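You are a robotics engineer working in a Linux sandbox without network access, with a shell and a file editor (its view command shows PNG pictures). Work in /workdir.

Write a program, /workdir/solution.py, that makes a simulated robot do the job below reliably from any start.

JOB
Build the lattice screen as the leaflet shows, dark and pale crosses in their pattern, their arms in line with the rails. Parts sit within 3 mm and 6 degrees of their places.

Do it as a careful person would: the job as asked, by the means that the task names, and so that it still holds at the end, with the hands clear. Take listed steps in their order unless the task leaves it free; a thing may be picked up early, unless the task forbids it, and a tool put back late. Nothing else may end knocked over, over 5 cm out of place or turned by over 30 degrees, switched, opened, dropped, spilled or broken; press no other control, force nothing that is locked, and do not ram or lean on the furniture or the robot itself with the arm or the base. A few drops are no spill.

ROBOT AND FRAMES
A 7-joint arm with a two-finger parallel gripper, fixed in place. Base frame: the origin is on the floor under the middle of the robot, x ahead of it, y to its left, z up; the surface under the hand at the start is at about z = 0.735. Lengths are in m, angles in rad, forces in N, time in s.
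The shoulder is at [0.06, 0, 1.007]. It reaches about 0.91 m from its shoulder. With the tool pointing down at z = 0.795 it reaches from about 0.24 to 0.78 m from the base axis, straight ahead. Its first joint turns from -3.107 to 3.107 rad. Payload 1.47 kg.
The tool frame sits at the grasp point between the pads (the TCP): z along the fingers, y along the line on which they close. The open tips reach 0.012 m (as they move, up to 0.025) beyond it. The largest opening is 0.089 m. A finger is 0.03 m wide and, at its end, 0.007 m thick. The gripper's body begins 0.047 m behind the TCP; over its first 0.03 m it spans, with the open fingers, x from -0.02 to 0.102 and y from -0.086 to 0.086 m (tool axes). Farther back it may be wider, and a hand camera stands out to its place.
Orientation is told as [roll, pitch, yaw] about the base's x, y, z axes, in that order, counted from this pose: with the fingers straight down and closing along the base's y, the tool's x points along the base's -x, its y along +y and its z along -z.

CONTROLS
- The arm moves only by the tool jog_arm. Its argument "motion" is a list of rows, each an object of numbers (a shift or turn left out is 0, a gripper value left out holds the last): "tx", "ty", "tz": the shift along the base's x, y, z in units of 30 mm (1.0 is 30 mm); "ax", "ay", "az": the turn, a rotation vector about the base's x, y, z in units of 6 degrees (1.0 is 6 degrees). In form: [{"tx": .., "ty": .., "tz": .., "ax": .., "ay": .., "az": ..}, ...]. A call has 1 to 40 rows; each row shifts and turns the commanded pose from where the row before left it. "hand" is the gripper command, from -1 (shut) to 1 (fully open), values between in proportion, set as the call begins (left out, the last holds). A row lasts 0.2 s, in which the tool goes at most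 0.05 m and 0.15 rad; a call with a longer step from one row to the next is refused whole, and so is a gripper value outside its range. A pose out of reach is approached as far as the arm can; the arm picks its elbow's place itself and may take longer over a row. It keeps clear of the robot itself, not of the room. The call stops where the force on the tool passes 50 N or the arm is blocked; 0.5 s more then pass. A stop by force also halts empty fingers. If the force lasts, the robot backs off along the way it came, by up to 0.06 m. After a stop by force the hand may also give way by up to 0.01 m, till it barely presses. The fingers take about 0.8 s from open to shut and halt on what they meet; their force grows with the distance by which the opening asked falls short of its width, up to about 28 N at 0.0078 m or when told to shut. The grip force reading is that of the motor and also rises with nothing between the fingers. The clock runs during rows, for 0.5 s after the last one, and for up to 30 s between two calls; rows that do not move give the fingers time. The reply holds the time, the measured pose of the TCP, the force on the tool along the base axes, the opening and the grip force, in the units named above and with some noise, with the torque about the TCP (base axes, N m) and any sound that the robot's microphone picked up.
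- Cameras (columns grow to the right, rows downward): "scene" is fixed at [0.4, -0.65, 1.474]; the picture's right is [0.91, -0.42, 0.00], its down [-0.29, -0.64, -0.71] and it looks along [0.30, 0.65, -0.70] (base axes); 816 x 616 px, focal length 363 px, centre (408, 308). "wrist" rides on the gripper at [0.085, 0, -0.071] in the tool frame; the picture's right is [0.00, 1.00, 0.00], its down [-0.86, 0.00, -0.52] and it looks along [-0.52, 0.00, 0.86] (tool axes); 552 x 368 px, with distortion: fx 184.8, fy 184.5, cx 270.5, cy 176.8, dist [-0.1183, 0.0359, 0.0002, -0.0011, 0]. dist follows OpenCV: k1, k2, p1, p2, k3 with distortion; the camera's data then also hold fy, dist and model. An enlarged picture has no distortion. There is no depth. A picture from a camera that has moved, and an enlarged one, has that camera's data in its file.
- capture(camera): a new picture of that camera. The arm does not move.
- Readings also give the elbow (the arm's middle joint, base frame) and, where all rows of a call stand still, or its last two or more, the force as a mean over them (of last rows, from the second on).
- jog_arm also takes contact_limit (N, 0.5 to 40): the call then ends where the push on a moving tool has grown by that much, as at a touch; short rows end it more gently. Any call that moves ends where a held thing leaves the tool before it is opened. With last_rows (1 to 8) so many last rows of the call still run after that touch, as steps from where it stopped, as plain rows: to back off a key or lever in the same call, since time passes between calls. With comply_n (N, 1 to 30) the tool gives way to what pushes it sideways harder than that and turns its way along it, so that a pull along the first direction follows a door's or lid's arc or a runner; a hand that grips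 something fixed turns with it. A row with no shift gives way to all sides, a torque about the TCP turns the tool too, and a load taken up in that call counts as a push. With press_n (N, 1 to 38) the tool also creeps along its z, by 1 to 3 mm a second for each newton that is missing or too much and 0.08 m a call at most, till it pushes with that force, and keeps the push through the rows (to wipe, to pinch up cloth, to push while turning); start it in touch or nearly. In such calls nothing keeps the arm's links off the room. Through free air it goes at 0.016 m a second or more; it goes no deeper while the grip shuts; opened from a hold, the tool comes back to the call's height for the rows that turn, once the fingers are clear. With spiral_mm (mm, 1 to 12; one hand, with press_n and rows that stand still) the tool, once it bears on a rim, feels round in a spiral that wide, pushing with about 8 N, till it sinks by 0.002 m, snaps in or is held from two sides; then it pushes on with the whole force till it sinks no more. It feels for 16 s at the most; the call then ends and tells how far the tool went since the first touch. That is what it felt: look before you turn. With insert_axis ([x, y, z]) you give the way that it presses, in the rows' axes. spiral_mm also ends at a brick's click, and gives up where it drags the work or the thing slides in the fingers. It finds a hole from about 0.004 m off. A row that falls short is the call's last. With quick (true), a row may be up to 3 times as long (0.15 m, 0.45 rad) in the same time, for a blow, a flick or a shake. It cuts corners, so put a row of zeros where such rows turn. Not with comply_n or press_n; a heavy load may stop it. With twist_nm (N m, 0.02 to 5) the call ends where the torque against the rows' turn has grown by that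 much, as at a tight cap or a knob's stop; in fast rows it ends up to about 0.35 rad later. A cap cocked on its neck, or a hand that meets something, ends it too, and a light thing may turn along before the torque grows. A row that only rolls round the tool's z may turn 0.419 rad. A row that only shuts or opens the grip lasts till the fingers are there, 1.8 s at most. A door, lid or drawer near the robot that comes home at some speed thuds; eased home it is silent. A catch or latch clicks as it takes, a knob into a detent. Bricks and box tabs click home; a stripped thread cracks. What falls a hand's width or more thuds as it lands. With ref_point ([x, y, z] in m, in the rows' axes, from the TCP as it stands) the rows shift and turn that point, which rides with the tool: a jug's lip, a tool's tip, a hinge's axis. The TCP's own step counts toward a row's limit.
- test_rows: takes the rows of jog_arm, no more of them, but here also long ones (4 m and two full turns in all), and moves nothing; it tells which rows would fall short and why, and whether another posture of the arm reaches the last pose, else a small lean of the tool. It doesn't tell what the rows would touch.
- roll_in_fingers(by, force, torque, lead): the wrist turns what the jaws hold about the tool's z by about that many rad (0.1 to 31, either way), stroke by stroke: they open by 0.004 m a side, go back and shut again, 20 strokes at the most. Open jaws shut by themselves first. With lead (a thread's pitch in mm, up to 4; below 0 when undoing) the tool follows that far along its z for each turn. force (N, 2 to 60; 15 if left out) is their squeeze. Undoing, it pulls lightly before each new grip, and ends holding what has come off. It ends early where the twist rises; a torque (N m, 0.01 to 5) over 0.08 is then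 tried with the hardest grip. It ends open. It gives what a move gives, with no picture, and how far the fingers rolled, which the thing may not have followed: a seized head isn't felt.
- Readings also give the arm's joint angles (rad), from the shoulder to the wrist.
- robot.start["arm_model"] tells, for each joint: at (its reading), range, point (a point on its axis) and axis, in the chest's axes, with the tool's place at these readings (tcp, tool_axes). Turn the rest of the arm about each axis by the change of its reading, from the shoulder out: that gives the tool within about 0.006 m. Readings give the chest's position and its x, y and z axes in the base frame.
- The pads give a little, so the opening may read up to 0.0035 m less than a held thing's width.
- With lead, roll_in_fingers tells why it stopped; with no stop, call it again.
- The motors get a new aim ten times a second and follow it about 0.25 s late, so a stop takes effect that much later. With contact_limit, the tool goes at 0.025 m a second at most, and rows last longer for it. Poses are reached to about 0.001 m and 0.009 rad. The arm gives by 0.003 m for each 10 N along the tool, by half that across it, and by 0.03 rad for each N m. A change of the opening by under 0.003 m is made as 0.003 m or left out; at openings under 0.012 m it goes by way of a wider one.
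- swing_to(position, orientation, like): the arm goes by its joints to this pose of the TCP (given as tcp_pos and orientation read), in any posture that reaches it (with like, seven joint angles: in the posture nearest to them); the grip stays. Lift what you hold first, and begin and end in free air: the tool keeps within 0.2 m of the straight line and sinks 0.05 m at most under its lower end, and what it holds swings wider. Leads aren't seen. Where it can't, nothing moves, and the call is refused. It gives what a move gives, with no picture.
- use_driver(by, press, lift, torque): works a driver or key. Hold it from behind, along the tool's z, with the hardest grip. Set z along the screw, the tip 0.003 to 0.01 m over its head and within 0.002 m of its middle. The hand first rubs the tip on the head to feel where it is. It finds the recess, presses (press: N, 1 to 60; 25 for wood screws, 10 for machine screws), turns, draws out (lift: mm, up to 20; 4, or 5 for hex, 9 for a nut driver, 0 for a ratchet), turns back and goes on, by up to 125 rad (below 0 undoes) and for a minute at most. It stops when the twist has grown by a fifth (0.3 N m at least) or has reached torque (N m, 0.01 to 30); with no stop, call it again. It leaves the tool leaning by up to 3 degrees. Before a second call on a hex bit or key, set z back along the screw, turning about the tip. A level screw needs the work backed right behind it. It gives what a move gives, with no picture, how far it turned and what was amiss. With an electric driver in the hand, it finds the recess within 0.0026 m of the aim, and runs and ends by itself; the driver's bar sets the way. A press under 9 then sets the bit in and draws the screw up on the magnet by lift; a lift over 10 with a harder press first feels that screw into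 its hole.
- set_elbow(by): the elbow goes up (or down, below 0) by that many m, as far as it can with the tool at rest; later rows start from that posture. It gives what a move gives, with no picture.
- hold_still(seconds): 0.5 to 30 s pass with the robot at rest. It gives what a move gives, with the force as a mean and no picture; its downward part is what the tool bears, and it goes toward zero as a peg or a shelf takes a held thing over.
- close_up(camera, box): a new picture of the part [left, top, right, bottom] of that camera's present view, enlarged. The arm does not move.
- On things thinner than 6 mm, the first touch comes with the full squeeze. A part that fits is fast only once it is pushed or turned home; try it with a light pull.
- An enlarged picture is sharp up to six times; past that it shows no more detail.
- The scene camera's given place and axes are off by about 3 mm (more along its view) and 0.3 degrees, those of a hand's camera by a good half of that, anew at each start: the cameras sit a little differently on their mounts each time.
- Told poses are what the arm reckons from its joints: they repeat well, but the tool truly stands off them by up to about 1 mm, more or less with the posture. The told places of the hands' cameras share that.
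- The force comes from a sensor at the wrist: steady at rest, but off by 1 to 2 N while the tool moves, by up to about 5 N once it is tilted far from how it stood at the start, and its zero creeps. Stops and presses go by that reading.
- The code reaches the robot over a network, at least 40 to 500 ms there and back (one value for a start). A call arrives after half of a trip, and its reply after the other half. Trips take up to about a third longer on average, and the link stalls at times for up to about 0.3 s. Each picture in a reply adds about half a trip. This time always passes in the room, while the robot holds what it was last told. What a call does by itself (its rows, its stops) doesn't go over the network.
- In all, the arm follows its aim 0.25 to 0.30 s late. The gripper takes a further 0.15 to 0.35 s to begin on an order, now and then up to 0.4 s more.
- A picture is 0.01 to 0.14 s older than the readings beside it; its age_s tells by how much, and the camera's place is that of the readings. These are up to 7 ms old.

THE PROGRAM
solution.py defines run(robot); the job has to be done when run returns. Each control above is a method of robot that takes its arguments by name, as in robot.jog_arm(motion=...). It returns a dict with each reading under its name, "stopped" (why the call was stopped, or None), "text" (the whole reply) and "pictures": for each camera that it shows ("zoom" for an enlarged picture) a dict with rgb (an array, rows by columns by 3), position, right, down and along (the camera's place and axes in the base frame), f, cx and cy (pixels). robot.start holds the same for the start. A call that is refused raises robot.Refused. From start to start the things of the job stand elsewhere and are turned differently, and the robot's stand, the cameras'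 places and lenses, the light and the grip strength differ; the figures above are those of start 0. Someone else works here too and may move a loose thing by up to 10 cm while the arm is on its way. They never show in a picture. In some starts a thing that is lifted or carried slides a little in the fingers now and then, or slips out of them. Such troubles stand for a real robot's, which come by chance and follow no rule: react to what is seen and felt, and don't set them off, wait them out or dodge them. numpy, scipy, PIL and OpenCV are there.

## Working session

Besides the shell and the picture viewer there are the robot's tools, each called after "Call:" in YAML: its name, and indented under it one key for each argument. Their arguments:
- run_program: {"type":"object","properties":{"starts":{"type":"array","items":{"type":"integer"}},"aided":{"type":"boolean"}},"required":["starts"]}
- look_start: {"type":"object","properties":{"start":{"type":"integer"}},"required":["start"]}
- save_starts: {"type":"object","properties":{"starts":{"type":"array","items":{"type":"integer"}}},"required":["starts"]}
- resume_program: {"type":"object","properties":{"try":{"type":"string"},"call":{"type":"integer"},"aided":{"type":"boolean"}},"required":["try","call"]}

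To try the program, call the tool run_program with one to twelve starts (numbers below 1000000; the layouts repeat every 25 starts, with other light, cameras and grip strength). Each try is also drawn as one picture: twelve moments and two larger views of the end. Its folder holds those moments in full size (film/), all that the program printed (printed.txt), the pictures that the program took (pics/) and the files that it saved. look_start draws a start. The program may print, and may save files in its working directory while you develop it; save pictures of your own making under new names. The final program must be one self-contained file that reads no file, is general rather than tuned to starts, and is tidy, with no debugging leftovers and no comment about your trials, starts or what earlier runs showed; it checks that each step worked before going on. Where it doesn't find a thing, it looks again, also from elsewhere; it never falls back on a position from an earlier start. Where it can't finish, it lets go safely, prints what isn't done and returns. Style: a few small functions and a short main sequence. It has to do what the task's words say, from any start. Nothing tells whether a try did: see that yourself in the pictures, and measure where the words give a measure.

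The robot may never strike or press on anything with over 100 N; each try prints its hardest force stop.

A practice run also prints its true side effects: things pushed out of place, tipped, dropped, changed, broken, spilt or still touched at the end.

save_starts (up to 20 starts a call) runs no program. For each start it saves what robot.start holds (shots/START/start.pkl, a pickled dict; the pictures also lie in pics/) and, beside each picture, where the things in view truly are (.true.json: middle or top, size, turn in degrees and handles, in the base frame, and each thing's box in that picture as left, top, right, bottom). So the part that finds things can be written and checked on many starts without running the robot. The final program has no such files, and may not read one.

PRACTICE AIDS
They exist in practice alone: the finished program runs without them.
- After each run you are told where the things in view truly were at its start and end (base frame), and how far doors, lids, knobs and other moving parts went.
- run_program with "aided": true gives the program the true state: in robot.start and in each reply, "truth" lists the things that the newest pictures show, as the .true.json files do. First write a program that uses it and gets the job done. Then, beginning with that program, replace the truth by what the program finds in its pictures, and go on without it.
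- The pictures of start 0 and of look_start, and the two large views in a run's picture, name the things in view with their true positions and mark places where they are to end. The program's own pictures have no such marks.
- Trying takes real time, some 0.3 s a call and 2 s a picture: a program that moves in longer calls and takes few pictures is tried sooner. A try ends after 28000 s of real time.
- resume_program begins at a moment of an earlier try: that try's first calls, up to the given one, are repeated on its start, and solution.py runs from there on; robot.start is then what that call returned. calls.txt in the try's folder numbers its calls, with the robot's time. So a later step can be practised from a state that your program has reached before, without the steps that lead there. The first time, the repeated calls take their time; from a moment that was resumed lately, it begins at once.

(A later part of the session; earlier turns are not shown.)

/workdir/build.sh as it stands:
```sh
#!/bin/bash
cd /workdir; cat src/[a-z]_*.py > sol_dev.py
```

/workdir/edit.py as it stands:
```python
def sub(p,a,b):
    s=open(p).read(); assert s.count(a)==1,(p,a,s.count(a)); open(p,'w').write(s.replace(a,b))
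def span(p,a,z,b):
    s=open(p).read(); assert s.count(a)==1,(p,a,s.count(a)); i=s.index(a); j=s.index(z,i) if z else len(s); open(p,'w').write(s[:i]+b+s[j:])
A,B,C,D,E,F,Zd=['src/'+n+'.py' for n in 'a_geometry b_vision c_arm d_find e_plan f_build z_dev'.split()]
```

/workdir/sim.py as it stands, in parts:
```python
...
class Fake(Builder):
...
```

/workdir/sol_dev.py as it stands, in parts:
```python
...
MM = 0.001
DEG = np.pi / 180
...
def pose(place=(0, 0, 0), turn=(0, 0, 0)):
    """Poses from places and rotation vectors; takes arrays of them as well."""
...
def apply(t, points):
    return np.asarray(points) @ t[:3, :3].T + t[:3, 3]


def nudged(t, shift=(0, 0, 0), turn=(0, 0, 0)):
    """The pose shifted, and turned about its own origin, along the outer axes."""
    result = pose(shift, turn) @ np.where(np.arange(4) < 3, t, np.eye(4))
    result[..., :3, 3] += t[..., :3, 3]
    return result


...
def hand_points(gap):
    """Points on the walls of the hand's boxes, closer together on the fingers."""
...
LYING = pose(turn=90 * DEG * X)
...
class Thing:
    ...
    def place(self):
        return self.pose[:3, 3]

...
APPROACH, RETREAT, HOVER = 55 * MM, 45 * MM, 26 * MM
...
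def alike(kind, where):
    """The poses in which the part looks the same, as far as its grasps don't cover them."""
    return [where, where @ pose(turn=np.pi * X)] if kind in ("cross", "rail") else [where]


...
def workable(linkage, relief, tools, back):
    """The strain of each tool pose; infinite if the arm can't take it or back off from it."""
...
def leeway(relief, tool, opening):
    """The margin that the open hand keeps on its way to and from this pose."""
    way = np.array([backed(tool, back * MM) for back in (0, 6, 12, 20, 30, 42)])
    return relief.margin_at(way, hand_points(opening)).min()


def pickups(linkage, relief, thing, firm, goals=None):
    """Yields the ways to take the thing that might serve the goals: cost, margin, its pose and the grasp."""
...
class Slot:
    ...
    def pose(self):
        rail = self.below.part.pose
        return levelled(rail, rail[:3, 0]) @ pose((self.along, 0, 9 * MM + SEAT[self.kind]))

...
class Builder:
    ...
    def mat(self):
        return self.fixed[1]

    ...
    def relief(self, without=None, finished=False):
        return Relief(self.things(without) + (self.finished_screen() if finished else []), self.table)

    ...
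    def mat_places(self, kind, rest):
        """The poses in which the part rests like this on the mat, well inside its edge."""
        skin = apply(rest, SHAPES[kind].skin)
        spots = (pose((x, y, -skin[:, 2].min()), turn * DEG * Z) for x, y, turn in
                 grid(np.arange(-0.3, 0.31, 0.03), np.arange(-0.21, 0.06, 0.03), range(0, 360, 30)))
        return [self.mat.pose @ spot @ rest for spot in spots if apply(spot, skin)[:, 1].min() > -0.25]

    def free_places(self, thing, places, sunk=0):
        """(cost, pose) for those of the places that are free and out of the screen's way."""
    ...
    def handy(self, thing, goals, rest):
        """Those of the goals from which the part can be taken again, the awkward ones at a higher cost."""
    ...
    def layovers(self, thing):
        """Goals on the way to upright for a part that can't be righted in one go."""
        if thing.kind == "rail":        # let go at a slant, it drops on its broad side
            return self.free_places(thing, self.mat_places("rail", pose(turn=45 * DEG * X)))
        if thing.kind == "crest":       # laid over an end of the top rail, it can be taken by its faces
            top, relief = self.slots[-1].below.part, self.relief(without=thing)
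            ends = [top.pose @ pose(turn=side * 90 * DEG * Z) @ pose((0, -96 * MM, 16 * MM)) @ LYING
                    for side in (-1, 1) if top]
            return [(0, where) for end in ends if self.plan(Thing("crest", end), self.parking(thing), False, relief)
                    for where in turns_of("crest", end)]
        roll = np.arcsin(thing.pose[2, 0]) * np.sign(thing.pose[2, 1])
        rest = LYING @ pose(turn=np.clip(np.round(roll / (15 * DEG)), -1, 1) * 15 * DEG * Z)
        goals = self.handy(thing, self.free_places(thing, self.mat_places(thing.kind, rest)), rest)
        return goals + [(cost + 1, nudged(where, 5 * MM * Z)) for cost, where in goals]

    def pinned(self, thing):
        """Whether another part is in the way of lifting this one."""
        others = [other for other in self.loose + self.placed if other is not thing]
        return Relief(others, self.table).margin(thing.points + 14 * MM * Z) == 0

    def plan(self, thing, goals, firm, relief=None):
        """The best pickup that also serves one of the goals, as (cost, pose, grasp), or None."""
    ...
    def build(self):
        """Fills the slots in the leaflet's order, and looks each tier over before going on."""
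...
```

```bash
cd /workdir; cat > t_far.py <<'E'
from sim import *
np.set_printoptions(suppress=True,precision=3,linewidth=200)
b=Fake(5)
try: b.build()
except Mishap as m: print(m)
print([(t.kind,t.dark,t.place.round(3),t.moves) for t in b.loose])
t=min(b.loose,key=lambda t:np.linalg.norm(t.place[:2]-(0.032,0.564)))
rel=b.relief(without=t)
G=b.layovers(t); print(len(G), b.pinned(t), G[0][1][2], len(b.free_places(t,b.mat_places('cross',LYING))))
W=list(pickups(b.linkage,rel,t,False,G)); print(len(W))
P=np.array([w for _,w in G])
for c,m,w,way in W[::4]:
    T=P@way.hold; k=workable(b.linkage,rel,T,RETREAT); ok=np.flatnonzero(k<np.inf)
    print(round(c,2),m,way.width,(w@way.tool)[:3,2],len(ok),max([leeway(rel,T[i],way.opening) for i in ok],default=None), (apply(T[-1],hand_points(way.opening))[:,2].min()-b.mat.place[2]).round(4), T[0][2,2].round(2))
E
python t_far.py
```

```text
no dark cross can be taken
[('crest', False, array([0.687, 0.278, 0.769]), 0), ('rail', False, array([0.224, 0.669, 0.754]), 0), ('finial', False, array([0.509, 0.052, 0.767]), 0), ('cross', True, array([0.032, 0.564, 0.755]), 0), ('finial', False, array([0.581, 0.263, 0.771]), 1)]
376 False [-0.259  0.966  0.     0.755] 762
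0
```

```bash
cd /workdir; cat > t_far.py <<'E'
from sim import *
np.set_printoptions(suppress=True,precision=3,linewidth=200)
b=Fake(5)
t=min(b.loose,key=lambda t:np.linalg.norm(t.place[:2]-(0.032,0.564)))
rel=b.relief(without=t); G=b.layovers(t)
print(len(list(pickups(b.linkage,rel,t,False))),len(list(pickups(b.linkage,rel,t,False,G))), b.plan(t,G,False) is not None)
pk=b.pick
def pick(th,*a):
    r=b.relief(without=t); print(th.kind,th.place.round(2),len(list(pickups(b.linkage,r,t,False))),t.pose[2].round(3)); return pk(th,*a)
b.pick=pick
try: b.build()
except Mishap as m: print(m)
E
python t_far.py
```

```text
35 0 False
finial [0.43 0.48 0.77] 35 [-0.254  0.967 -0.002  0.755]
cross [0.32 0.28 0.78] 35 [-0.254  0.967 -0.002  0.755]
cross [0.27 0.31 0.78] 35 [-0.254  0.967 -0.002  0.755]
cross [0.39 0.22 0.78] 35 [-0.254  0.967 -0.002  0.755]
cross [0.18 0.48 0.78] 35 [-0.254  0.967 -0.002  0.755]
rail [0.18 0.56 0.75] 35 [-0.254  0.967 -0.002  0.755]
cross [0.45 0.01 0.78] 35 [-0.254  0.967 -0.002  0.755]
cross [0.28 0.21 0.78] 35 [-0.254  0.967 -0.002  0.755]
cross [0.   0.47 0.78] 35 [-0.254  0.967 -0.002  0.755]
cross [0.34 0.18 0.78] 35 [-0.254  0.967 -0.002  0.755]
rail [0.57 0.16 0.75] 35 [-0.254  0.967 -0.002  0.755]
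cross [-0.08  0.56  0.75] 35 [-0.254  0.967 -0.002  0.755]
cross [0.22 0.61 0.75] 35 [-0.254  0.967 -0.002  0.755]
cross [0.08 0.54 0.78] 35 [-0.254  0.967 -0.002  0.755]
cross [0.74 0.2  0.78] 35 [-0.254  0.967 -0.002  0.755]
cross [ 0.6  -0.02  0.75] 35 [-0.254  0.967 -0.002  0.755]
cross [0.53 0.09 0.78] 35 [-0.254  0.967 -0.002  0.755]
no dark cross can be taken
```

```bash
cd /workdir; python - <<'E'
from edit import *
span(F,'        roll = np.arcsin(thing.pose[2, 0])','    def pinned(','''        spin = np.arctan2(*thing.pose[2, :2])
        if thing.kind == "cross":       # it lies with its arms level, or with one of them touching
            level = np.pi * np.round(spin / np.pi)
            spin = level + np.clip(np.round((spin - level) / (15 * DEG)), -1, 1) * 15 * DEG
        rest = LYING @ pose(turn=spin * Z)
        goals = self.handy(thing, self.free_places(thing, self.mat_places(thing.kind, rest)), rest)
        return [(cost + 200 * drop, nudged(same, drop * Z))
                for cost, where in goals for same in alike(thing.kind, where) for drop in (0, 5 * MM)]

''')
E
./build.sh; export OMP_NUM_THREADS=1; python sim.py 5,2 > a.txt 2>&1 & python sim.py 6,8 > b.txt 2>&1; wait; cat a.txt b.txt
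```

```text
5 55s open 0  | fin0/4>P0/14 rai1/8>S0/8 rai1/8>S0/8 cro*0/8>P0/8 cro*45/4>P45/22 cro*60/4>P30/14 cro*15/4>P15/8 cro*45/4>P45/22 rai1/8>S0/8 cre0/8>S0/4 fin0/14>S0/8 fin1/8>S0/8
2 47s open 0  | cre0/8>P0/14 cro*23/4>P60/8 rai1/8>S0/8 rai6/8>S0/8 cro1/14>S0/22 cro*1/8>P0/8 cro*45/4>P45/22 cro*45/4>P45/22 rai1/8>S0/8 cre0/14>S0/4 fin1/14>S0/8 fin15/4>S15/8
6 72s open 0  | cro0/4>S0/14 rai1/8>S0/8 cro0/4>S0/14 rai*15/8>P0/8 rai0/8>S0/8 cro*23/2>P0/8 cro*60/4>P30/22 rai*0/8>P0/8 rai0/8>S0/8 cre15/4>S15/4 fin1/8>S0/8 fin30/14>S30/4
8 71s open 0  | cre0/14>P0/14 fin3/8>P0/14 cro1/14>S0/14 rai3/8>S0/8 cro1/14>S0/14 rai*10/8>P0/4 rai0/8>S0/8 cro15/8>S15/14 cro1/14>S0/14 cro*46/4>P30/22 cro*46/2>P45/22 rai*14/8>P0/8 rai0/8>S0/8 cre0/14>S0/4 fin0/14>S0/8 fin*3/8>P1/8 fin*60/4>P30/8 fin0/14>S0/8
```

```bash
cd /workdir && ls && wc -l src/* && cat build.sh
```

```text
a.txt
b.txt
build.sh
edit.py
exp1.py
exp2.py
exp_lib.py
fin_sets.pkl
found0.pkl
found1.pkl
found10.pkl
found11.pkl
found2.pkl
found3.pkl
found4.pkl
found5.pkl
found7.pkl
found8.pkl
found9.pkl
held.pkl
lay0.pkl
lay1.pkl
lay10.pkl
lay2.pkl
lay3.pkl
lay5.pkl
lay6.pkl
lay8.pkl
lay9.pkl
lib0.py
lib1.py
log.txt
m.png
m2.png
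mont.py
pics
runs
shots
show_true.py
sim.py
sol_dev.py
solution.py
src
src_v1
src_v2
start0
t1.py
t2.py
t8.py
t_c1.py
t_cal.py
t_cal2.py
t_crest.py
t_e.py
t_far.py
t_fin.py
t_fin2.py
t_fin3.py
t_fin4.py
t_find.py
t_fit.py
t_hand.py
t_held.py
t_held2.py
t_held_set.py
t_lc.py
t_mast.py
t_r10.py
t_r2.py
t_replay.py
t_s3.py
t_s3b.py
t_s5.py
t_s5b.py
t_scan.py
t_shape.py
t_star.py
ut.py
  279 src/a_geometry.py
  242 src/b_vision.py
  144 src/c_arm.py
  156 src/d_find.py
  230 src/e_plan.py
  600 src/f_build.py
   35 src/z_dev.py
 1686 total
#!/bin/bash
cd /workdir; cat src/[a-z]_*.py > sol_dev.py
```

```bash
cd /workdir && cp -r src src_v3 && ./build.sh && cp sol_dev.py solution.py && cat src/a_geometry.py src/b_vision.py
```

```text
"""Builds the lattice screen of the leaflet from the loose parts on the table.

Parts are found by matching their outlines in pictures of the hand camera. Poses
are 4x4 matrices in the robot's base frame; lengths are in metres.
"""
import copy
import functools
import itertools
from contextlib import suppress
from dataclasses import dataclass

import cv2
import numpy as np
from scipy.spatial.transform import Rotation

MM = 0.001
DEG = np.pi / 180
X, Y, Z = np.eye(3)


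# ---------------------------------------------------------------- poses

def unit(v):
    return v / (np.linalg.norm(v, axis=-1, keepdims=True) + 1e-12)


def pose(place=(0, 0, 0), turn=(0, 0, 0)):
    """Poses from places and rotation vectors; takes arrays of them as well."""
    place, turn = np.broadcast_arrays(np.asarray(place, float), np.asarray(turn, float))
    result = np.zeros(place.shape[:-1] + (4, 4))
    matrices = Rotation.from_rotvec(turn.reshape(-1, 3).copy()).as_matrix()
    result[..., :3, :3] = matrices.reshape(place.shape[:-1] + (3, 3))
    result[..., :3, 3] = place
    result[..., 3, 3] = 1
    return result


def frame(place, x, y, z):
    result = np.eye(4)
    result[:3] = np.column_stack([x, y, z, place])
    return result


def inverse(t):
    return np.linalg.inv(t)


def apply(t, points):
    return np.asarray(points) @ t[:3, :3].T + t[:3, 3]


def nudged(t, shift=(0, 0, 0), turn=(0, 0, 0)):
    """The pose shifted, and turned about its own origin, along the outer axes."""
    result = pose(shift, turn) @ np.where(np.arange(4) < 3, t, np.eye(4))
    result[..., :3, 3] += t[..., :3, 3]
    return result


def difference(a, b):
    """Shift and rotation vector that take pose a to pose b."""
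    return b[:3, 3] - a[:3, 3], Rotation.from_matrix(b[:3, :3] @ a[:3, :3].T).as_rotvec()


def between(a, b, pace, turning):
    """Evenly spaced poses that lead from a to b, at most pace metres and turning radians apart."""
    shift, turn = difference(a, b)
    count = int(max(np.linalg.norm(shift) / pace, np.linalg.norm(turn) / turning)) + 1
    shares = np.arange(1, count + 1)[:, None] / count
    return list(nudged(a, shares * shift, shares * turn))


def near(a, b, distance, angle):
    shift, turn = difference(a, b)
    return np.linalg.norm(shift) < distance and np.linalg.norm(turn) < angle


def grid(*axes):
    return np.stack(np.meshgrid(*axes, indexing="ij"), -1).reshape(-1, len(axes))


def lattice(low, high, step):
    """Points that fill a box from wall to wall, at most step apart."""
    return grid(*(np.linspace(a, b, int(np.ceil((b - a) / step)) + 1) for a, b in zip(low, high)))


def backed(tool, distance):
    return tool @ pose(-distance * Z)


def slant(where):
    """The angle of a pose's z axis from the vertical, up or down."""
    return np.arccos(np.minimum(abs(where[..., 2, 2]), 1))


# ---------------------------------------------------------------- shapes

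def line_samples(a, b, face1, face2, sharp, step):
    """Rows of point, tangent, the normals of both faces, and whether it is a crease."""
    count = max(1, round(np.linalg.norm(b - a) / step))
    along = (np.arange(count) + 0.5)[:, None] / count
    rest = np.tile(np.r_[unit(b - a), face1, face2, sharp], (count, 1))
    return np.hstack([a + along * (b - a), rest])


class Lathe:
    """A turned body; its profile lists (height, radius) in mm from bottom to top."""

    def __init__(self, profile, place=np.eye(4), facets=36):
        self.place = place
        self.height, self.radius = np.array(profile, float).T * MM
        z = np.r_[self.height[0], self.height, self.height[-1]]
        r = np.r_[0, self.radius, 0]
        slopes = unit(np.c_[np.diff(z), -np.diff(r)])
        half = np.pi / facets
        rows = []
        for angle in np.arange(facets) * 2 * half:
            before, out, middle, after = (np.array([np.cos(a), np.sin(a), 0]) for a in
                                          (angle - half, angle, angle + half, angle + 2 * half))
            for i in range(1, len(z) - 1):
                below, above = (s[0] * middle + s[1] * Z for s in slopes[i - 1:i + 1])
                rows.append(line_samples(r[i] * out + z[i] * Z, r[i] * after + z[i] * Z,
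                                         below, above, below @ above < 0.8, 2 * MM))
                if i < len(z) - 2 and slopes[i, 0] > 0.1:
                    rows.append(line_samples(r[i] * out + z[i] * Z, r[i + 1] * out + z[i + 1] * Z,
                                             slopes[i, 0] * before + slopes[i, 1] * Z, above, 0, MM))
        self.edges = np.vstack(rows)

    def contains(self, p):
        radius = np.interp(p[..., 2], self.height, self.radius, left=0, right=0)
        return np.hypot(p[..., 0], p[..., 1]) < radius - 0.25 * MM


class Slab:
    """A board with a flat bottom; its top lists (x, height) in mm, and may have holes."""

    def __init__(self, top, bottom, thickness, holes=(), bore=8.5, place=np.eye(4)):
        self.place = place
        self.x, self.top = np.array(top, float).T * MM
        self.bottom, self.half = bottom * MM, thickness * MM / 2
        corners = np.c_[np.r_[self.x[0], self.x, self.x[-1]], np.zeros(len(self.x) + 2),
                        np.r_[self.bottom, self.top, self.bottom]]
        following = np.roll(corners, -1, axis=0)
        normals = np.cross(unit(following - corners), Y)
        rows = []
        for i, (a, b) in enumerate(zip(corners, following)):
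            rows.append(line_samples(a - self.half * Y, a + self.half * Y, normals[i - 1], normals[i],
                                     normals[i - 1] @ normals[i] < 0.8, 2 * MM))
            for side in (-Y, Y):
                rows.append(line_samples(a + self.half * side, b + self.half * side,
                                         normals[i], side, 1, 2 * MM))
        angles = np.linspace(0, 2 * np.pi, 25)
        rim = np.c_[np.cos(angles), np.sin(angles), 0 * angles] * bore * MM / 2
        for x, (z, face) in itertools.product(holes, ((self.top[0], Z), (self.bottom, -Z))):
            ring = rim + (x * MM, 0, z)
            rows += [line_samples(a, b, face, -face, 1, MM) for a, b in zip(ring, ring[1:])]
            for row in rows[-24:]:
                row[:, 9:12] = 0
        self.edges = np.vstack(rows)

    def contains(self, p):
        top = np.interp(p[..., 0], self.x, self.top, left=-1, right=-1)
        skin = 0.25 * MM
        return ((abs(p[..., 1]) < self.half - skin) & (abs(p[..., 0]) < self.x[-1] - skin)
                & (p[..., 2] > self.bottom + skin) & (p[..., 2] < top - skin))


class Shape:
    """A rigid part made of lathes and slabs, with the edges that a camera can see of it."""

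    SIGHTS = unit(np.random.default_rng(0).normal(size=(700, 3)))
    SAMPLES = 72

    def __init__(self, *bodies):
        self.bodies = [(body, inverse(body.place)) for body in bodies]
        rows = []
        for body in bodies:
            edges = body.edges.copy()
            edges[:, :12] = (edges[:, :12].reshape(-1, 4, 3) @ body.place[:3, :3].T).reshape(-1, 12)
            edges[:, :3] += body.place[:3, 3]
            rows.append(edges)
        edges = np.vstack(rows)
        self.edges = edges[~self.contains(edges[:, :3])]
        self.size = np.linalg.norm(self.edges[:, :3], axis=1).max()
        self.low, self.high = self.edges[:, :3].min(axis=0), self.edges[:, :3].max(axis=0)
        points = lattice(self.low + 0.3 * MM, self.high - 0.3 * MM, 3 * MM)
        self.filling = points[self.contains(points)]
        cells = np.round(self.edges[:, :3] / (1.5 * MM))
        self.skin = self.edges[np.unique(cells, axis=0, return_index=True)[1], :3]
        self.points = np.vstack([self.filling, self.skin])
        self.sketches = np.full((len(self.SIGHTS), self.SAMPLES, 6), np.nan, np.float32)

    def contains(self, points):
        return np.any([body.contains(apply(back, points)) for body, back in self.bodies], axis=0)

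    def outline(self, eye, creases=True):
        """Points and tangents of the edges in sight of the eye, in the part's frame."""
        sight = unit(eye - self.edges[:, :3])
        first, second = (np.einsum("ij,ij->i", self.edges[:, k:k + 3], sight) > 0.01 for k in (6, 9))
        shown = (first != second) | (first & second & (self.edges[:, 12] > 0) & creases)
        edges, sight = self.edges[shown], sight[shown]
        steps = np.r_[1:12:1.0, 12:40:2.0, 40:80:4.0] * MM
        hidden = self.contains(edges[:, None, :3] + sight[:, None] * steps[:, None]).any(axis=1)
        return edges[~hidden, :6]

    def sketch(self, sights):
        """A few outline samples for each direction of sight, worked out when first needed."""
        nearest = np.argmax(sights @ self.SIGHTS.T, axis=1)
        for i in np.unique(nearest[np.isnan(self.sketches[nearest, 0, 0])]):
            edges = self.outline(self.SIGHTS[i] * 0.3, creases=False)
            self.sketches[i] = edges[np.random.default_rng(i).permutation(len(edges))[
                np.arange(self.SAMPLES) % len(edges)]]
        return self.sketches[nearest]


def bar(length, width, height, holes=(), bore=8.5, lift=0):
    top = [(-length / 2, height / 2 + lift), (length / 2, height / 2 + lift)]
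    return Slab(top, lift - height / 2, width, holes, bore)


def mirrored(half):
    return [(-a, b) for a, b in reversed(half) if a] + list(half)


def peg(foot):
    return [(foot, 2.6), (foot + 2, 3.95), (foot + 8, 3.95)]


SPINDLE = [(0, 10.15), (3.6, 9.8), (7.8, 7.7), (11, 4.05), (15.5, 6.9), (20, 4.35), (23, 8), (26, 8),
           (26.001, 3.95), (32, 3.95), (34, 2.6)]
ARMS = [(9, 4), (12, 2.9), (17, 5.7), (21.5, 2.9), (24, 3.9)]
GABLE = [(0, 24), (12.5, 16.2), (27.6, 9.7), (41.5, 3.2), (50, -6.2)]
BUD = [(-13.999, 9), (-11, 9), (-7.5, 4.2), (-2.5, 8.8), (0, 9.5), (6, 10.15), (9, 8.95), (15.5, 4.7), (22, 1.5)]
HOLES = {"rail": (-75, -25, 25, 75), "rack": (-80, 0, 80), "long rack": (-95, -25, 25, 95)}
SHAPES = {
    "cross": Shape(Lathe(mirrored(SPINDLE)), Lathe(mirrored(ARMS), pose(turn=90 * DEG * Y))),
    "arms": Shape(*(Lathe(ARMS, pose(turn=side * 90 * DEG * Y)) for side in (-1, 1))),
    "finial": Shape(Lathe(peg(-22) + BUD)),
    "crest": Shape(Slab(mirrored(GABLE), -16, 14),
                   *(Lathe(peg(-24), pose((x * MM, 0, 0))) for x in (-25, 25))),
    "rail": Shape(bar(200, 26, 18, HOLES["rail"])),
    "rack": Shape(bar(200, 24, 12, HOLES["rack"], 9.5)),
    "long rack": Shape(bar(220, 24, 12, HOLES["long rack"], 9.5)),
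    "foot": Shape(bar(248, 88.5, 15, lift=-16.5), bar(200, 26, 18, HOLES["rail"])),
    "mat": Shape(bar(770, 545, 2, lift=-1)),
    "leaflet": Shape(bar(424, 300, 4)),
}


# ---------------------------------------------------------------- hand

DOWN = frame((0, 0, 0), -X, Y, -Z)
WRIST_CAMERA = frame((0.085, 0, -0.071), Y, (-0.856, 0, -0.517), (-0.517, 0, 0.856))


def fingertip(gap):
    """How far the fingers reach beyond the grasp point at this opening."""
    return np.sqrt(0.055 ** 2 - (gap / 2 - 0.009) ** 2) - 0.030


def hand_boxes(gap):
    """Boxes that enclose the hand, as low and high bounds along the tool's axes."""
    g, t = gap / 2 / MM, fingertip(gap) / MM
    finger = [(-15, 15, g, g + 7, t - 14, t), (-15, 15, g, g + 12, t - 40, t - 12),
              (-12, 12, g, g + 22, t - 52, t - 34), (-12, 12, g, g + 35, t - 72, t - 48),
              (-12, 12, 30, max(g + 42, 72), -100, -47)]
    other = [(x0, x1, -y1, -y0, z0, z1) for x0, x1, y0, y1, z0, z1 in finger]
    body = [(-24, 24, -56, 56, -90, -47), (-42, 42, -52, 52, -190, -85), (-62, -30, -25, 25, -150, -85)]
    camera = [(68, 104, -16, 16, -100, -60), (30, 85, -7, 7, -135, -80)]
    return np.reshape(finger + other + body + camera, (-1, 3, 2)) * MM


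@functools.cache
def hand_points(gap):
    """Points on the walls of the hand's boxes, closer together on the fingers."""
    walls = []
    for box in hand_boxes(gap):
        points = lattice(*box.T, 6 * MM if box[2, 1] > -30 * MM else 11 * MM)
        walls.append(points[np.isclose(points[..., None], box).any(axis=(1, 2))])
    return np.vstack(walls)


# ---------------------------------------------------------------- pictures

def sample(image, pixels):
    """The image's values at these pixels, zero outside it."""
    flat = pixels.reshape(-1, 2).astype(np.float32)
    padded = np.pad(flat, ((0, -len(flat) % 1024 or 1024), (0, 0))).reshape(-1, 1024, 2)
    values = cv2.remap(image, padded, None, cv2.INTER_LINEAR).reshape(padded.size // 2, -1)
    return values[:len(flat)].reshape(pixels.shape[:-1] + values.shape[1:])


class View:
    """An undistorted picture of the hand camera with its edge strengths."""

    mount = np.eye(4)       # how the camera truly sits, against its told place

    def __init__(self, rgb, told, f, centre, free):
        """free tells for each pixel how far ahead of the camera the hand blocks the sight."""
        self.told, self.f, self.centre, self.free = told, f, centre, free.astype(np.float32)
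        self.rgb = np.round(rgb).astype(np.uint8)
        level = cv2.GaussianBlur(rgb.mean(axis=2), (0, 0), 4)[..., None] + 25
        gx, gy = (cv2.Sobel(rgb, cv2.CV_32F, *d) / (8 * level) for d in ((1, 0), (0, 1)))
        self.tensor = np.dstack([(gx * gx - gy * gy).sum(2), 2 * (gx * gy).sum(2),
                                 (gx * gx + gy * gy).sum(2)])
        self.faint = max(0.015 ** 2, 6 * np.quantile(self.tensor[..., 2], 0.3))
        self.spreads = {}

    @classmethod
    def taken(cls, picture, gap):
        told = frame(picture["position"], picture["right"], picture["down"], picture["along"])
        told[:3, :3] = Rotation.from_matrix(told[:3, :3]).as_matrix()
        f, centre = picture["f"], np.array([picture["cx"], picture["cy"]]) - 0.5
        height, width = picture["rgb"].shape[:2]
        pixels = grid(np.arange(1.5, height, 4), np.arange(1.5, width, 4))[:, ::-1]
        rays = np.c_[(pixels - centre) / f, np.ones(len(pixels))] @ WRIST_CAMERA[:3, :3].T + 1e-9
        walls = hand_boxes(gap)[:-2] + np.array([-MM, MM]) - WRIST_CAMERA[:3, 3, None]
        hits = walls / rays[:, None, :, None]
        enter, leave = hits.min(axis=3).max(axis=2), hits.max(axis=3).min(axis=2)
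        free = np.where((enter < leave) & (enter > 0), enter, 9).min(axis=1).reshape(-1, (width + 2) // 4)
        free = cv2.resize(free, (width, height), interpolation=cv2.INTER_NEAREST)
        free[:3] = free[-3:] = free[:, :3] = free[:, -3:] = 0
        rgb = cv2.GaussianBlur(picture["rgb"].astype(np.float32), (0, 0), 0.8)
        return cls(rgb, told, f, centre, cv2.erode(free, np.ones((3, 3))))

    def plumb(self, height, step):
        """The same sight by a camera that looks straight down, with pixels of step metres there."""
        eye = self.camera[:3, 3]
        upright = frame(eye, X, -Y, -Z)
        f, half = (eye[2] - height) / step, int(1.4 * (eye[2] - height) / step)
        offsets = (grid(*[np.arange(2 * half)] * 2)[:, ::-1] - half).reshape(2 * half, -1, 2)
        pixels = self.project(apply(upright, np.dstack([offsets / f, np.ones(offsets.shape[:2])])))
        free = sample(self.free, pixels)[..., 0] * (np.linalg.norm(offsets, axis=2) < half)
        x, y, w, h = cv2.boundingRect((free > 1).astype(np.uint8))
        part = np.s_[y:y + h, x:x + w]
        rgb = cv2.remap(np.float32(self.rgb), pixels[part].astype(np.float32), None, cv2.INTER_LINEAR,
                        borderMode=cv2.BORDER_REPLICATE)
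        view = View(rgb, upright @ inverse(View.mount), f, half - np.array([x, y]), free[part])
        view.faint = self.faint * (self.f / f) ** 2
        return view

    def behind(self, things):
        """The same view, in which these things block the sight as well."""
        view = copy.copy(self)
        view.spreads = {}
        for thing in things:
            local = apply(inverse(self.camera) @ thing.pose, thing.shape.points)
            pixels = np.round(self.pixels(local)).astype(int)
            shown = ((pixels >= 0) & (pixels < self.free.shape[::-1])).all(axis=1) & (local[:, 2] > 0.02)
            if shown.any():
                depth = np.full_like(self.free, 9)
                np.minimum.at(depth, tuple(pixels[shown].T[::-1]), local[shown, 2].astype(np.float32) + 3 * MM)
                width = 2 * round(1.6 * MM * self.f / np.median(local[shown, 2])) + 1
                view.free = np.minimum(view.free, cv2.erode(depth, np.ones((width, width))))
        return view

    @property
    def camera(self):
        return self.told @ View.mount

    def pixels(self, local):
        return self.centre + self.f * local[..., :2] / np.maximum(local[..., 2:], 1e-3)

    def project(self, points):
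        return self.pixels(apply(inverse(self.camera), points))

    def sees(self, points):
        local = apply(inverse(self.camera), points)
        return sample(self.free, self.pixels(local))[..., 0] > np.maximum(local[..., 2], 0.01)

    def scale(self, point):
        """Pixels to a metre at that point."""
        return self.f / max(apply(inverse(self.camera), point)[2], 0.02)

    def answers(self, slack):
        """For each of eight directions, how clearly such an edge lies within slack pixels."""
        slack = int(np.clip(round(slack), 0, 12))
        if slack not in self.spreads:
            energy, free = self.tensor[..., 2:] + 1e-12, self.free[..., None] > 1
            angles = np.arange(8) * np.pi / 4
            aligned = self.tensor[..., :2] @ np.float32([np.cos(angles), np.sin(angles)]) / energy
            edges = np.maximum(2 * aligned - 1, 0) * energy / (energy + 1.5 * self.faint) * free
            disc = cv2.getStructuringElement(cv2.MORPH_ELLIPSE, (2 * slack + 1,) * 2)
            spread = cv2.GaussianBlur(cv2.dilate(edges.astype(np.float32), disc), (0, 0), 0.5 + 0.4 * slack)
            spread -= 0.9 * cv2.blur(spread, (9 + 4 * slack,) * 2)
            self.spreads[slack] = (100 * spread * free).astype(np.int8).transpose(2, 0, 1)
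        return self.spreads[slack]


def picture_normals(points, tangents):
    """Unit normals in the picture of edges that are given in the camera's frame."""
    along = tangents[..., :2] * points[..., 2:] - points[..., :2] * tangents[..., 2:]
    return unit(np.stack([-along[..., 1], along[..., 0]], -1))


def doubled(normals):
    x, y = normals[..., 0], normals[..., 1]
    return np.stack([x * x - y * y, 2 * x * y], -1)


def match_edges(view, shape, where, reach):
    """Seeks the picture's edge across each outline sample, up to reach metres off.

    Gives the samples in the camera's frame, how each pixel offset changes with its sample's
    place, the offsets found, and their clearness from 0 to 1.
    """
    to_camera = inverse(view.camera) @ where
    edges = shape.outline(inverse(to_camera)[:3, 3])
    points, tangents = apply(to_camera, edges[:, :3]), edges[:, 3:] @ to_camera[:3, :3].T
    kept = view.sees(apply(where, edges[:, :3])) & (abs((unit(points) * tangents).sum(1)) < 0.97)
    points, tangents = points[kept], tangents[kept]
    normals = picture_normals(points, tangents)
    span = max(reach * view.scale(where[:3, 3]), 2.5)
    steps = np.arange(-np.ceil(span), np.ceil(span) + 0.1, 0.5)
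    found = sample(view.tensor, view.pixels(points)[:, None] + normals[:, None] * steps[:, None])
    aligned = (found[..., :2] * doubled(normals)[:, None]).sum(-1)
    strength = np.maximum(aligned - 0.6 * found[..., 2], 0) / 0.4
    peak = (strength[:, 1:-1] >= strength[:, :-2]) & (strength[:, 1:-1] > strength[:, 2:])
    clear = strength[:, 1:-1] / (strength[:, 1:-1] + view.faint) * peak
    best = np.argmax(clear * strength[:, 1:-1] ** 0.1 * np.exp(-(steps[1:-1] / span) ** 2), axis=1)
    rows = np.arange(len(points))
    left, middle, right = (np.sqrt(strength[rows, best + k]) for k in range(3))
    between = np.clip((left - right) / (left - 2 * middle + right - 1e-9) / 2, -0.5, 0.5)
    slopes = np.c_[normals, -(normals * points[:, :2]).sum(1) / points[:, 2]] * view.f / points[:, 2:]
    return points, slopes, steps[best + 1] + between / 2, clear[rows, best]


def edge_equations(view, shape, where, reach):
    """Weighted equations in a nudge of the part (six unknowns) and of the camera (six more)."""
    points, slopes, offsets, clear = match_edges(view, shape, where, reach)
    scale = view.scale(where[:3, 3])
    outer = slopes @ view.camera[:3, :3].T
    arms = apply(view.camera, points) - where[:3, 3]
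    rows = np.hstack([outer, np.cross(arms, outer), -slopes, -np.cross(points, slopes)])
    weights = np.sqrt(clear) / (1 + (offsets / max(reach * scale / 2.5, 0.9)) ** 2) / 3
    agree = clear * np.exp(-(offsets / max(0.4 * MM * scale, 1.0)) ** 2)
    return rows * weights[:, None], offsets * weights, agree


def fit(shape, where, views, shift=20, turn=30, axes=np.eye(4), reaches=(2.5, 2, 1.5, 1, 0.7, 0.7)):
    """Refines a pose on the pictures. Gives it and the share of its outline that they bear out.

    shift (mm) and turn (degrees) tell how far off the given pose may be, along each of the axes.
    """
    start, agree = where, np.zeros(0)
    doubt = np.r_[np.ones(3) * shift * MM, np.ones(3) * turn * DEG]
    trust = np.kron(np.eye(2), axes[:3, :3].T) / doubt[:, None]
    for reach in reaches:
        sets = [edge_equations(view, shape, where, reach * MM) for view in views]
        rows, offsets, agree = (np.concatenate(column) for column in zip(*sets))
        step = np.linalg.lstsq(np.vstack([rows[:, :6], trust]),
                               np.r_[offsets, trust @ np.concatenate(difference(where, start))],
                               rcond=None)[0]
        where = nudged(where, step[:3], step[3:])
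    return where, agree.sum() / max(len(agree), 100)


def calibrate(sightings, reaches=(7, 6, 5, 4, 3, 3, 2, 2, 1.5, 1, 0.7, 0.7)):
    """Fits the camera's mount together with the poses of (shape, pose, views) sightings."""
    poses = [where for _, where, _ in sightings]
    doubt = np.array([3 * MM, 3 * MM, 7 * MM] + [0.4 * DEG] * 3)
    for reach in reaches:
        size = 6 * len(poses) + 6
        normal, right = np.eye(size), np.zeros(size)
        for i, (shape, _, views) in enumerate(sightings):
            at = np.r_[6 * i:6 * i + 6, size - 6:size]
            for view in views:
                rows, offsets, _ = edge_equations(view, shape, poses[i], reach * MM)
                normal[np.ix_(at, at)] += rows.T @ rows / 10
                right[at] += rows.T @ offsets / 10
        normal[-6:, -6:] += np.diag(doubt ** -2.0)
        right[-6:] -= np.concatenate(difference(np.eye(4), View.mount)) / doubt ** 2
        steps = np.linalg.solve(normal, right).reshape(-1, 2, 3)
        poses = [nudged(where, *step) for where, step in zip(poses, steps)]
        View.mount = View.mount @ pose(*steps[-1])
    return poses


def sketched(view, shape, poses):
    """Pixels and edge directions of the shape's sketch in each of many poses."""
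    local = (inverse(view.camera) @ poses).astype(np.float32)
    turns, places = local[:, :3, :3], local[:, None, :3, 3]
    sketch = shape.sketch(unit(-(places @ turns)[:, 0]))
    points = sketch[..., :3] @ turns.transpose(0, 2, 1) + places
    normals = picture_normals(points, sketch[..., 3:] @ turns.transpose(0, 2, 1))
    directions = np.round(np.arctan2(normals[..., 1], normals[..., 0]) * 8 / np.pi).astype(int) % 8
    return np.round(view.pixels(points)).astype(int), directions


def rate(shape, poses, views, slack):
    """How well each of many poses lays the outline on the pictures' edges."""
    total, count = np.zeros(len(poses)), np.zeros(len(poses))
    for view in views:
        pixels, directions = sketched(view, shape, poses)
        x, y = np.clip(pixels, 0, np.array(view.free.shape[::-1]) - 1).transpose(2, 0, 1)
        total += view.answers(slack * view.scale(poses[0, :3, 3]))[directions, y, x].sum(1) / 100
        count += (view.free[y, x] > 1).sum(1)
    return total / np.maximum(count, 0.6 * Shape.SAMPLES * min(len(views), 2))


def climb(shape, where, views, shift, turn, slacks=(2, 2, 1, 1)):
    """Moves a rough pose uphill by random trials of shrinking spread; gives it and its rating."""
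    random = np.random.default_rng(0)
    for round_, slack in enumerate(slacks):
        trials = random.normal(size=(2, 120, 3)) * random.random((2, 120, 1)) * 0.7 ** round_
        trials[:, 0] = 0
        poses = nudged(where, trials[0] * shift, trials[1] * turn)
        ratings = rate(shape, poses, views, slack * MM)
        where = poses[ratings.argmax()]
    return where, ratings.max()


def match(kind, where, views, *doubts):
    """Fits a thing to the pictures, as fit does; a cross's arms are sought all round its spindle."""
    best = fit(SHAPES[kind], where, views, *doubts)
    if kind == "cross":
        angles = np.arange(-90, 90, 3) * DEG
        spins = best[0] @ pose(turn=np.outer(angles, Z))
        spin = rate(SHAPES["arms"], spins, views, MM).argmax()
        if abs(angles[spin]) > 2 * DEG:
            best = max(best, fit(SHAPES[kind], spins[spin], views, *doubts), key=lambda result: result[1])
    return best
```

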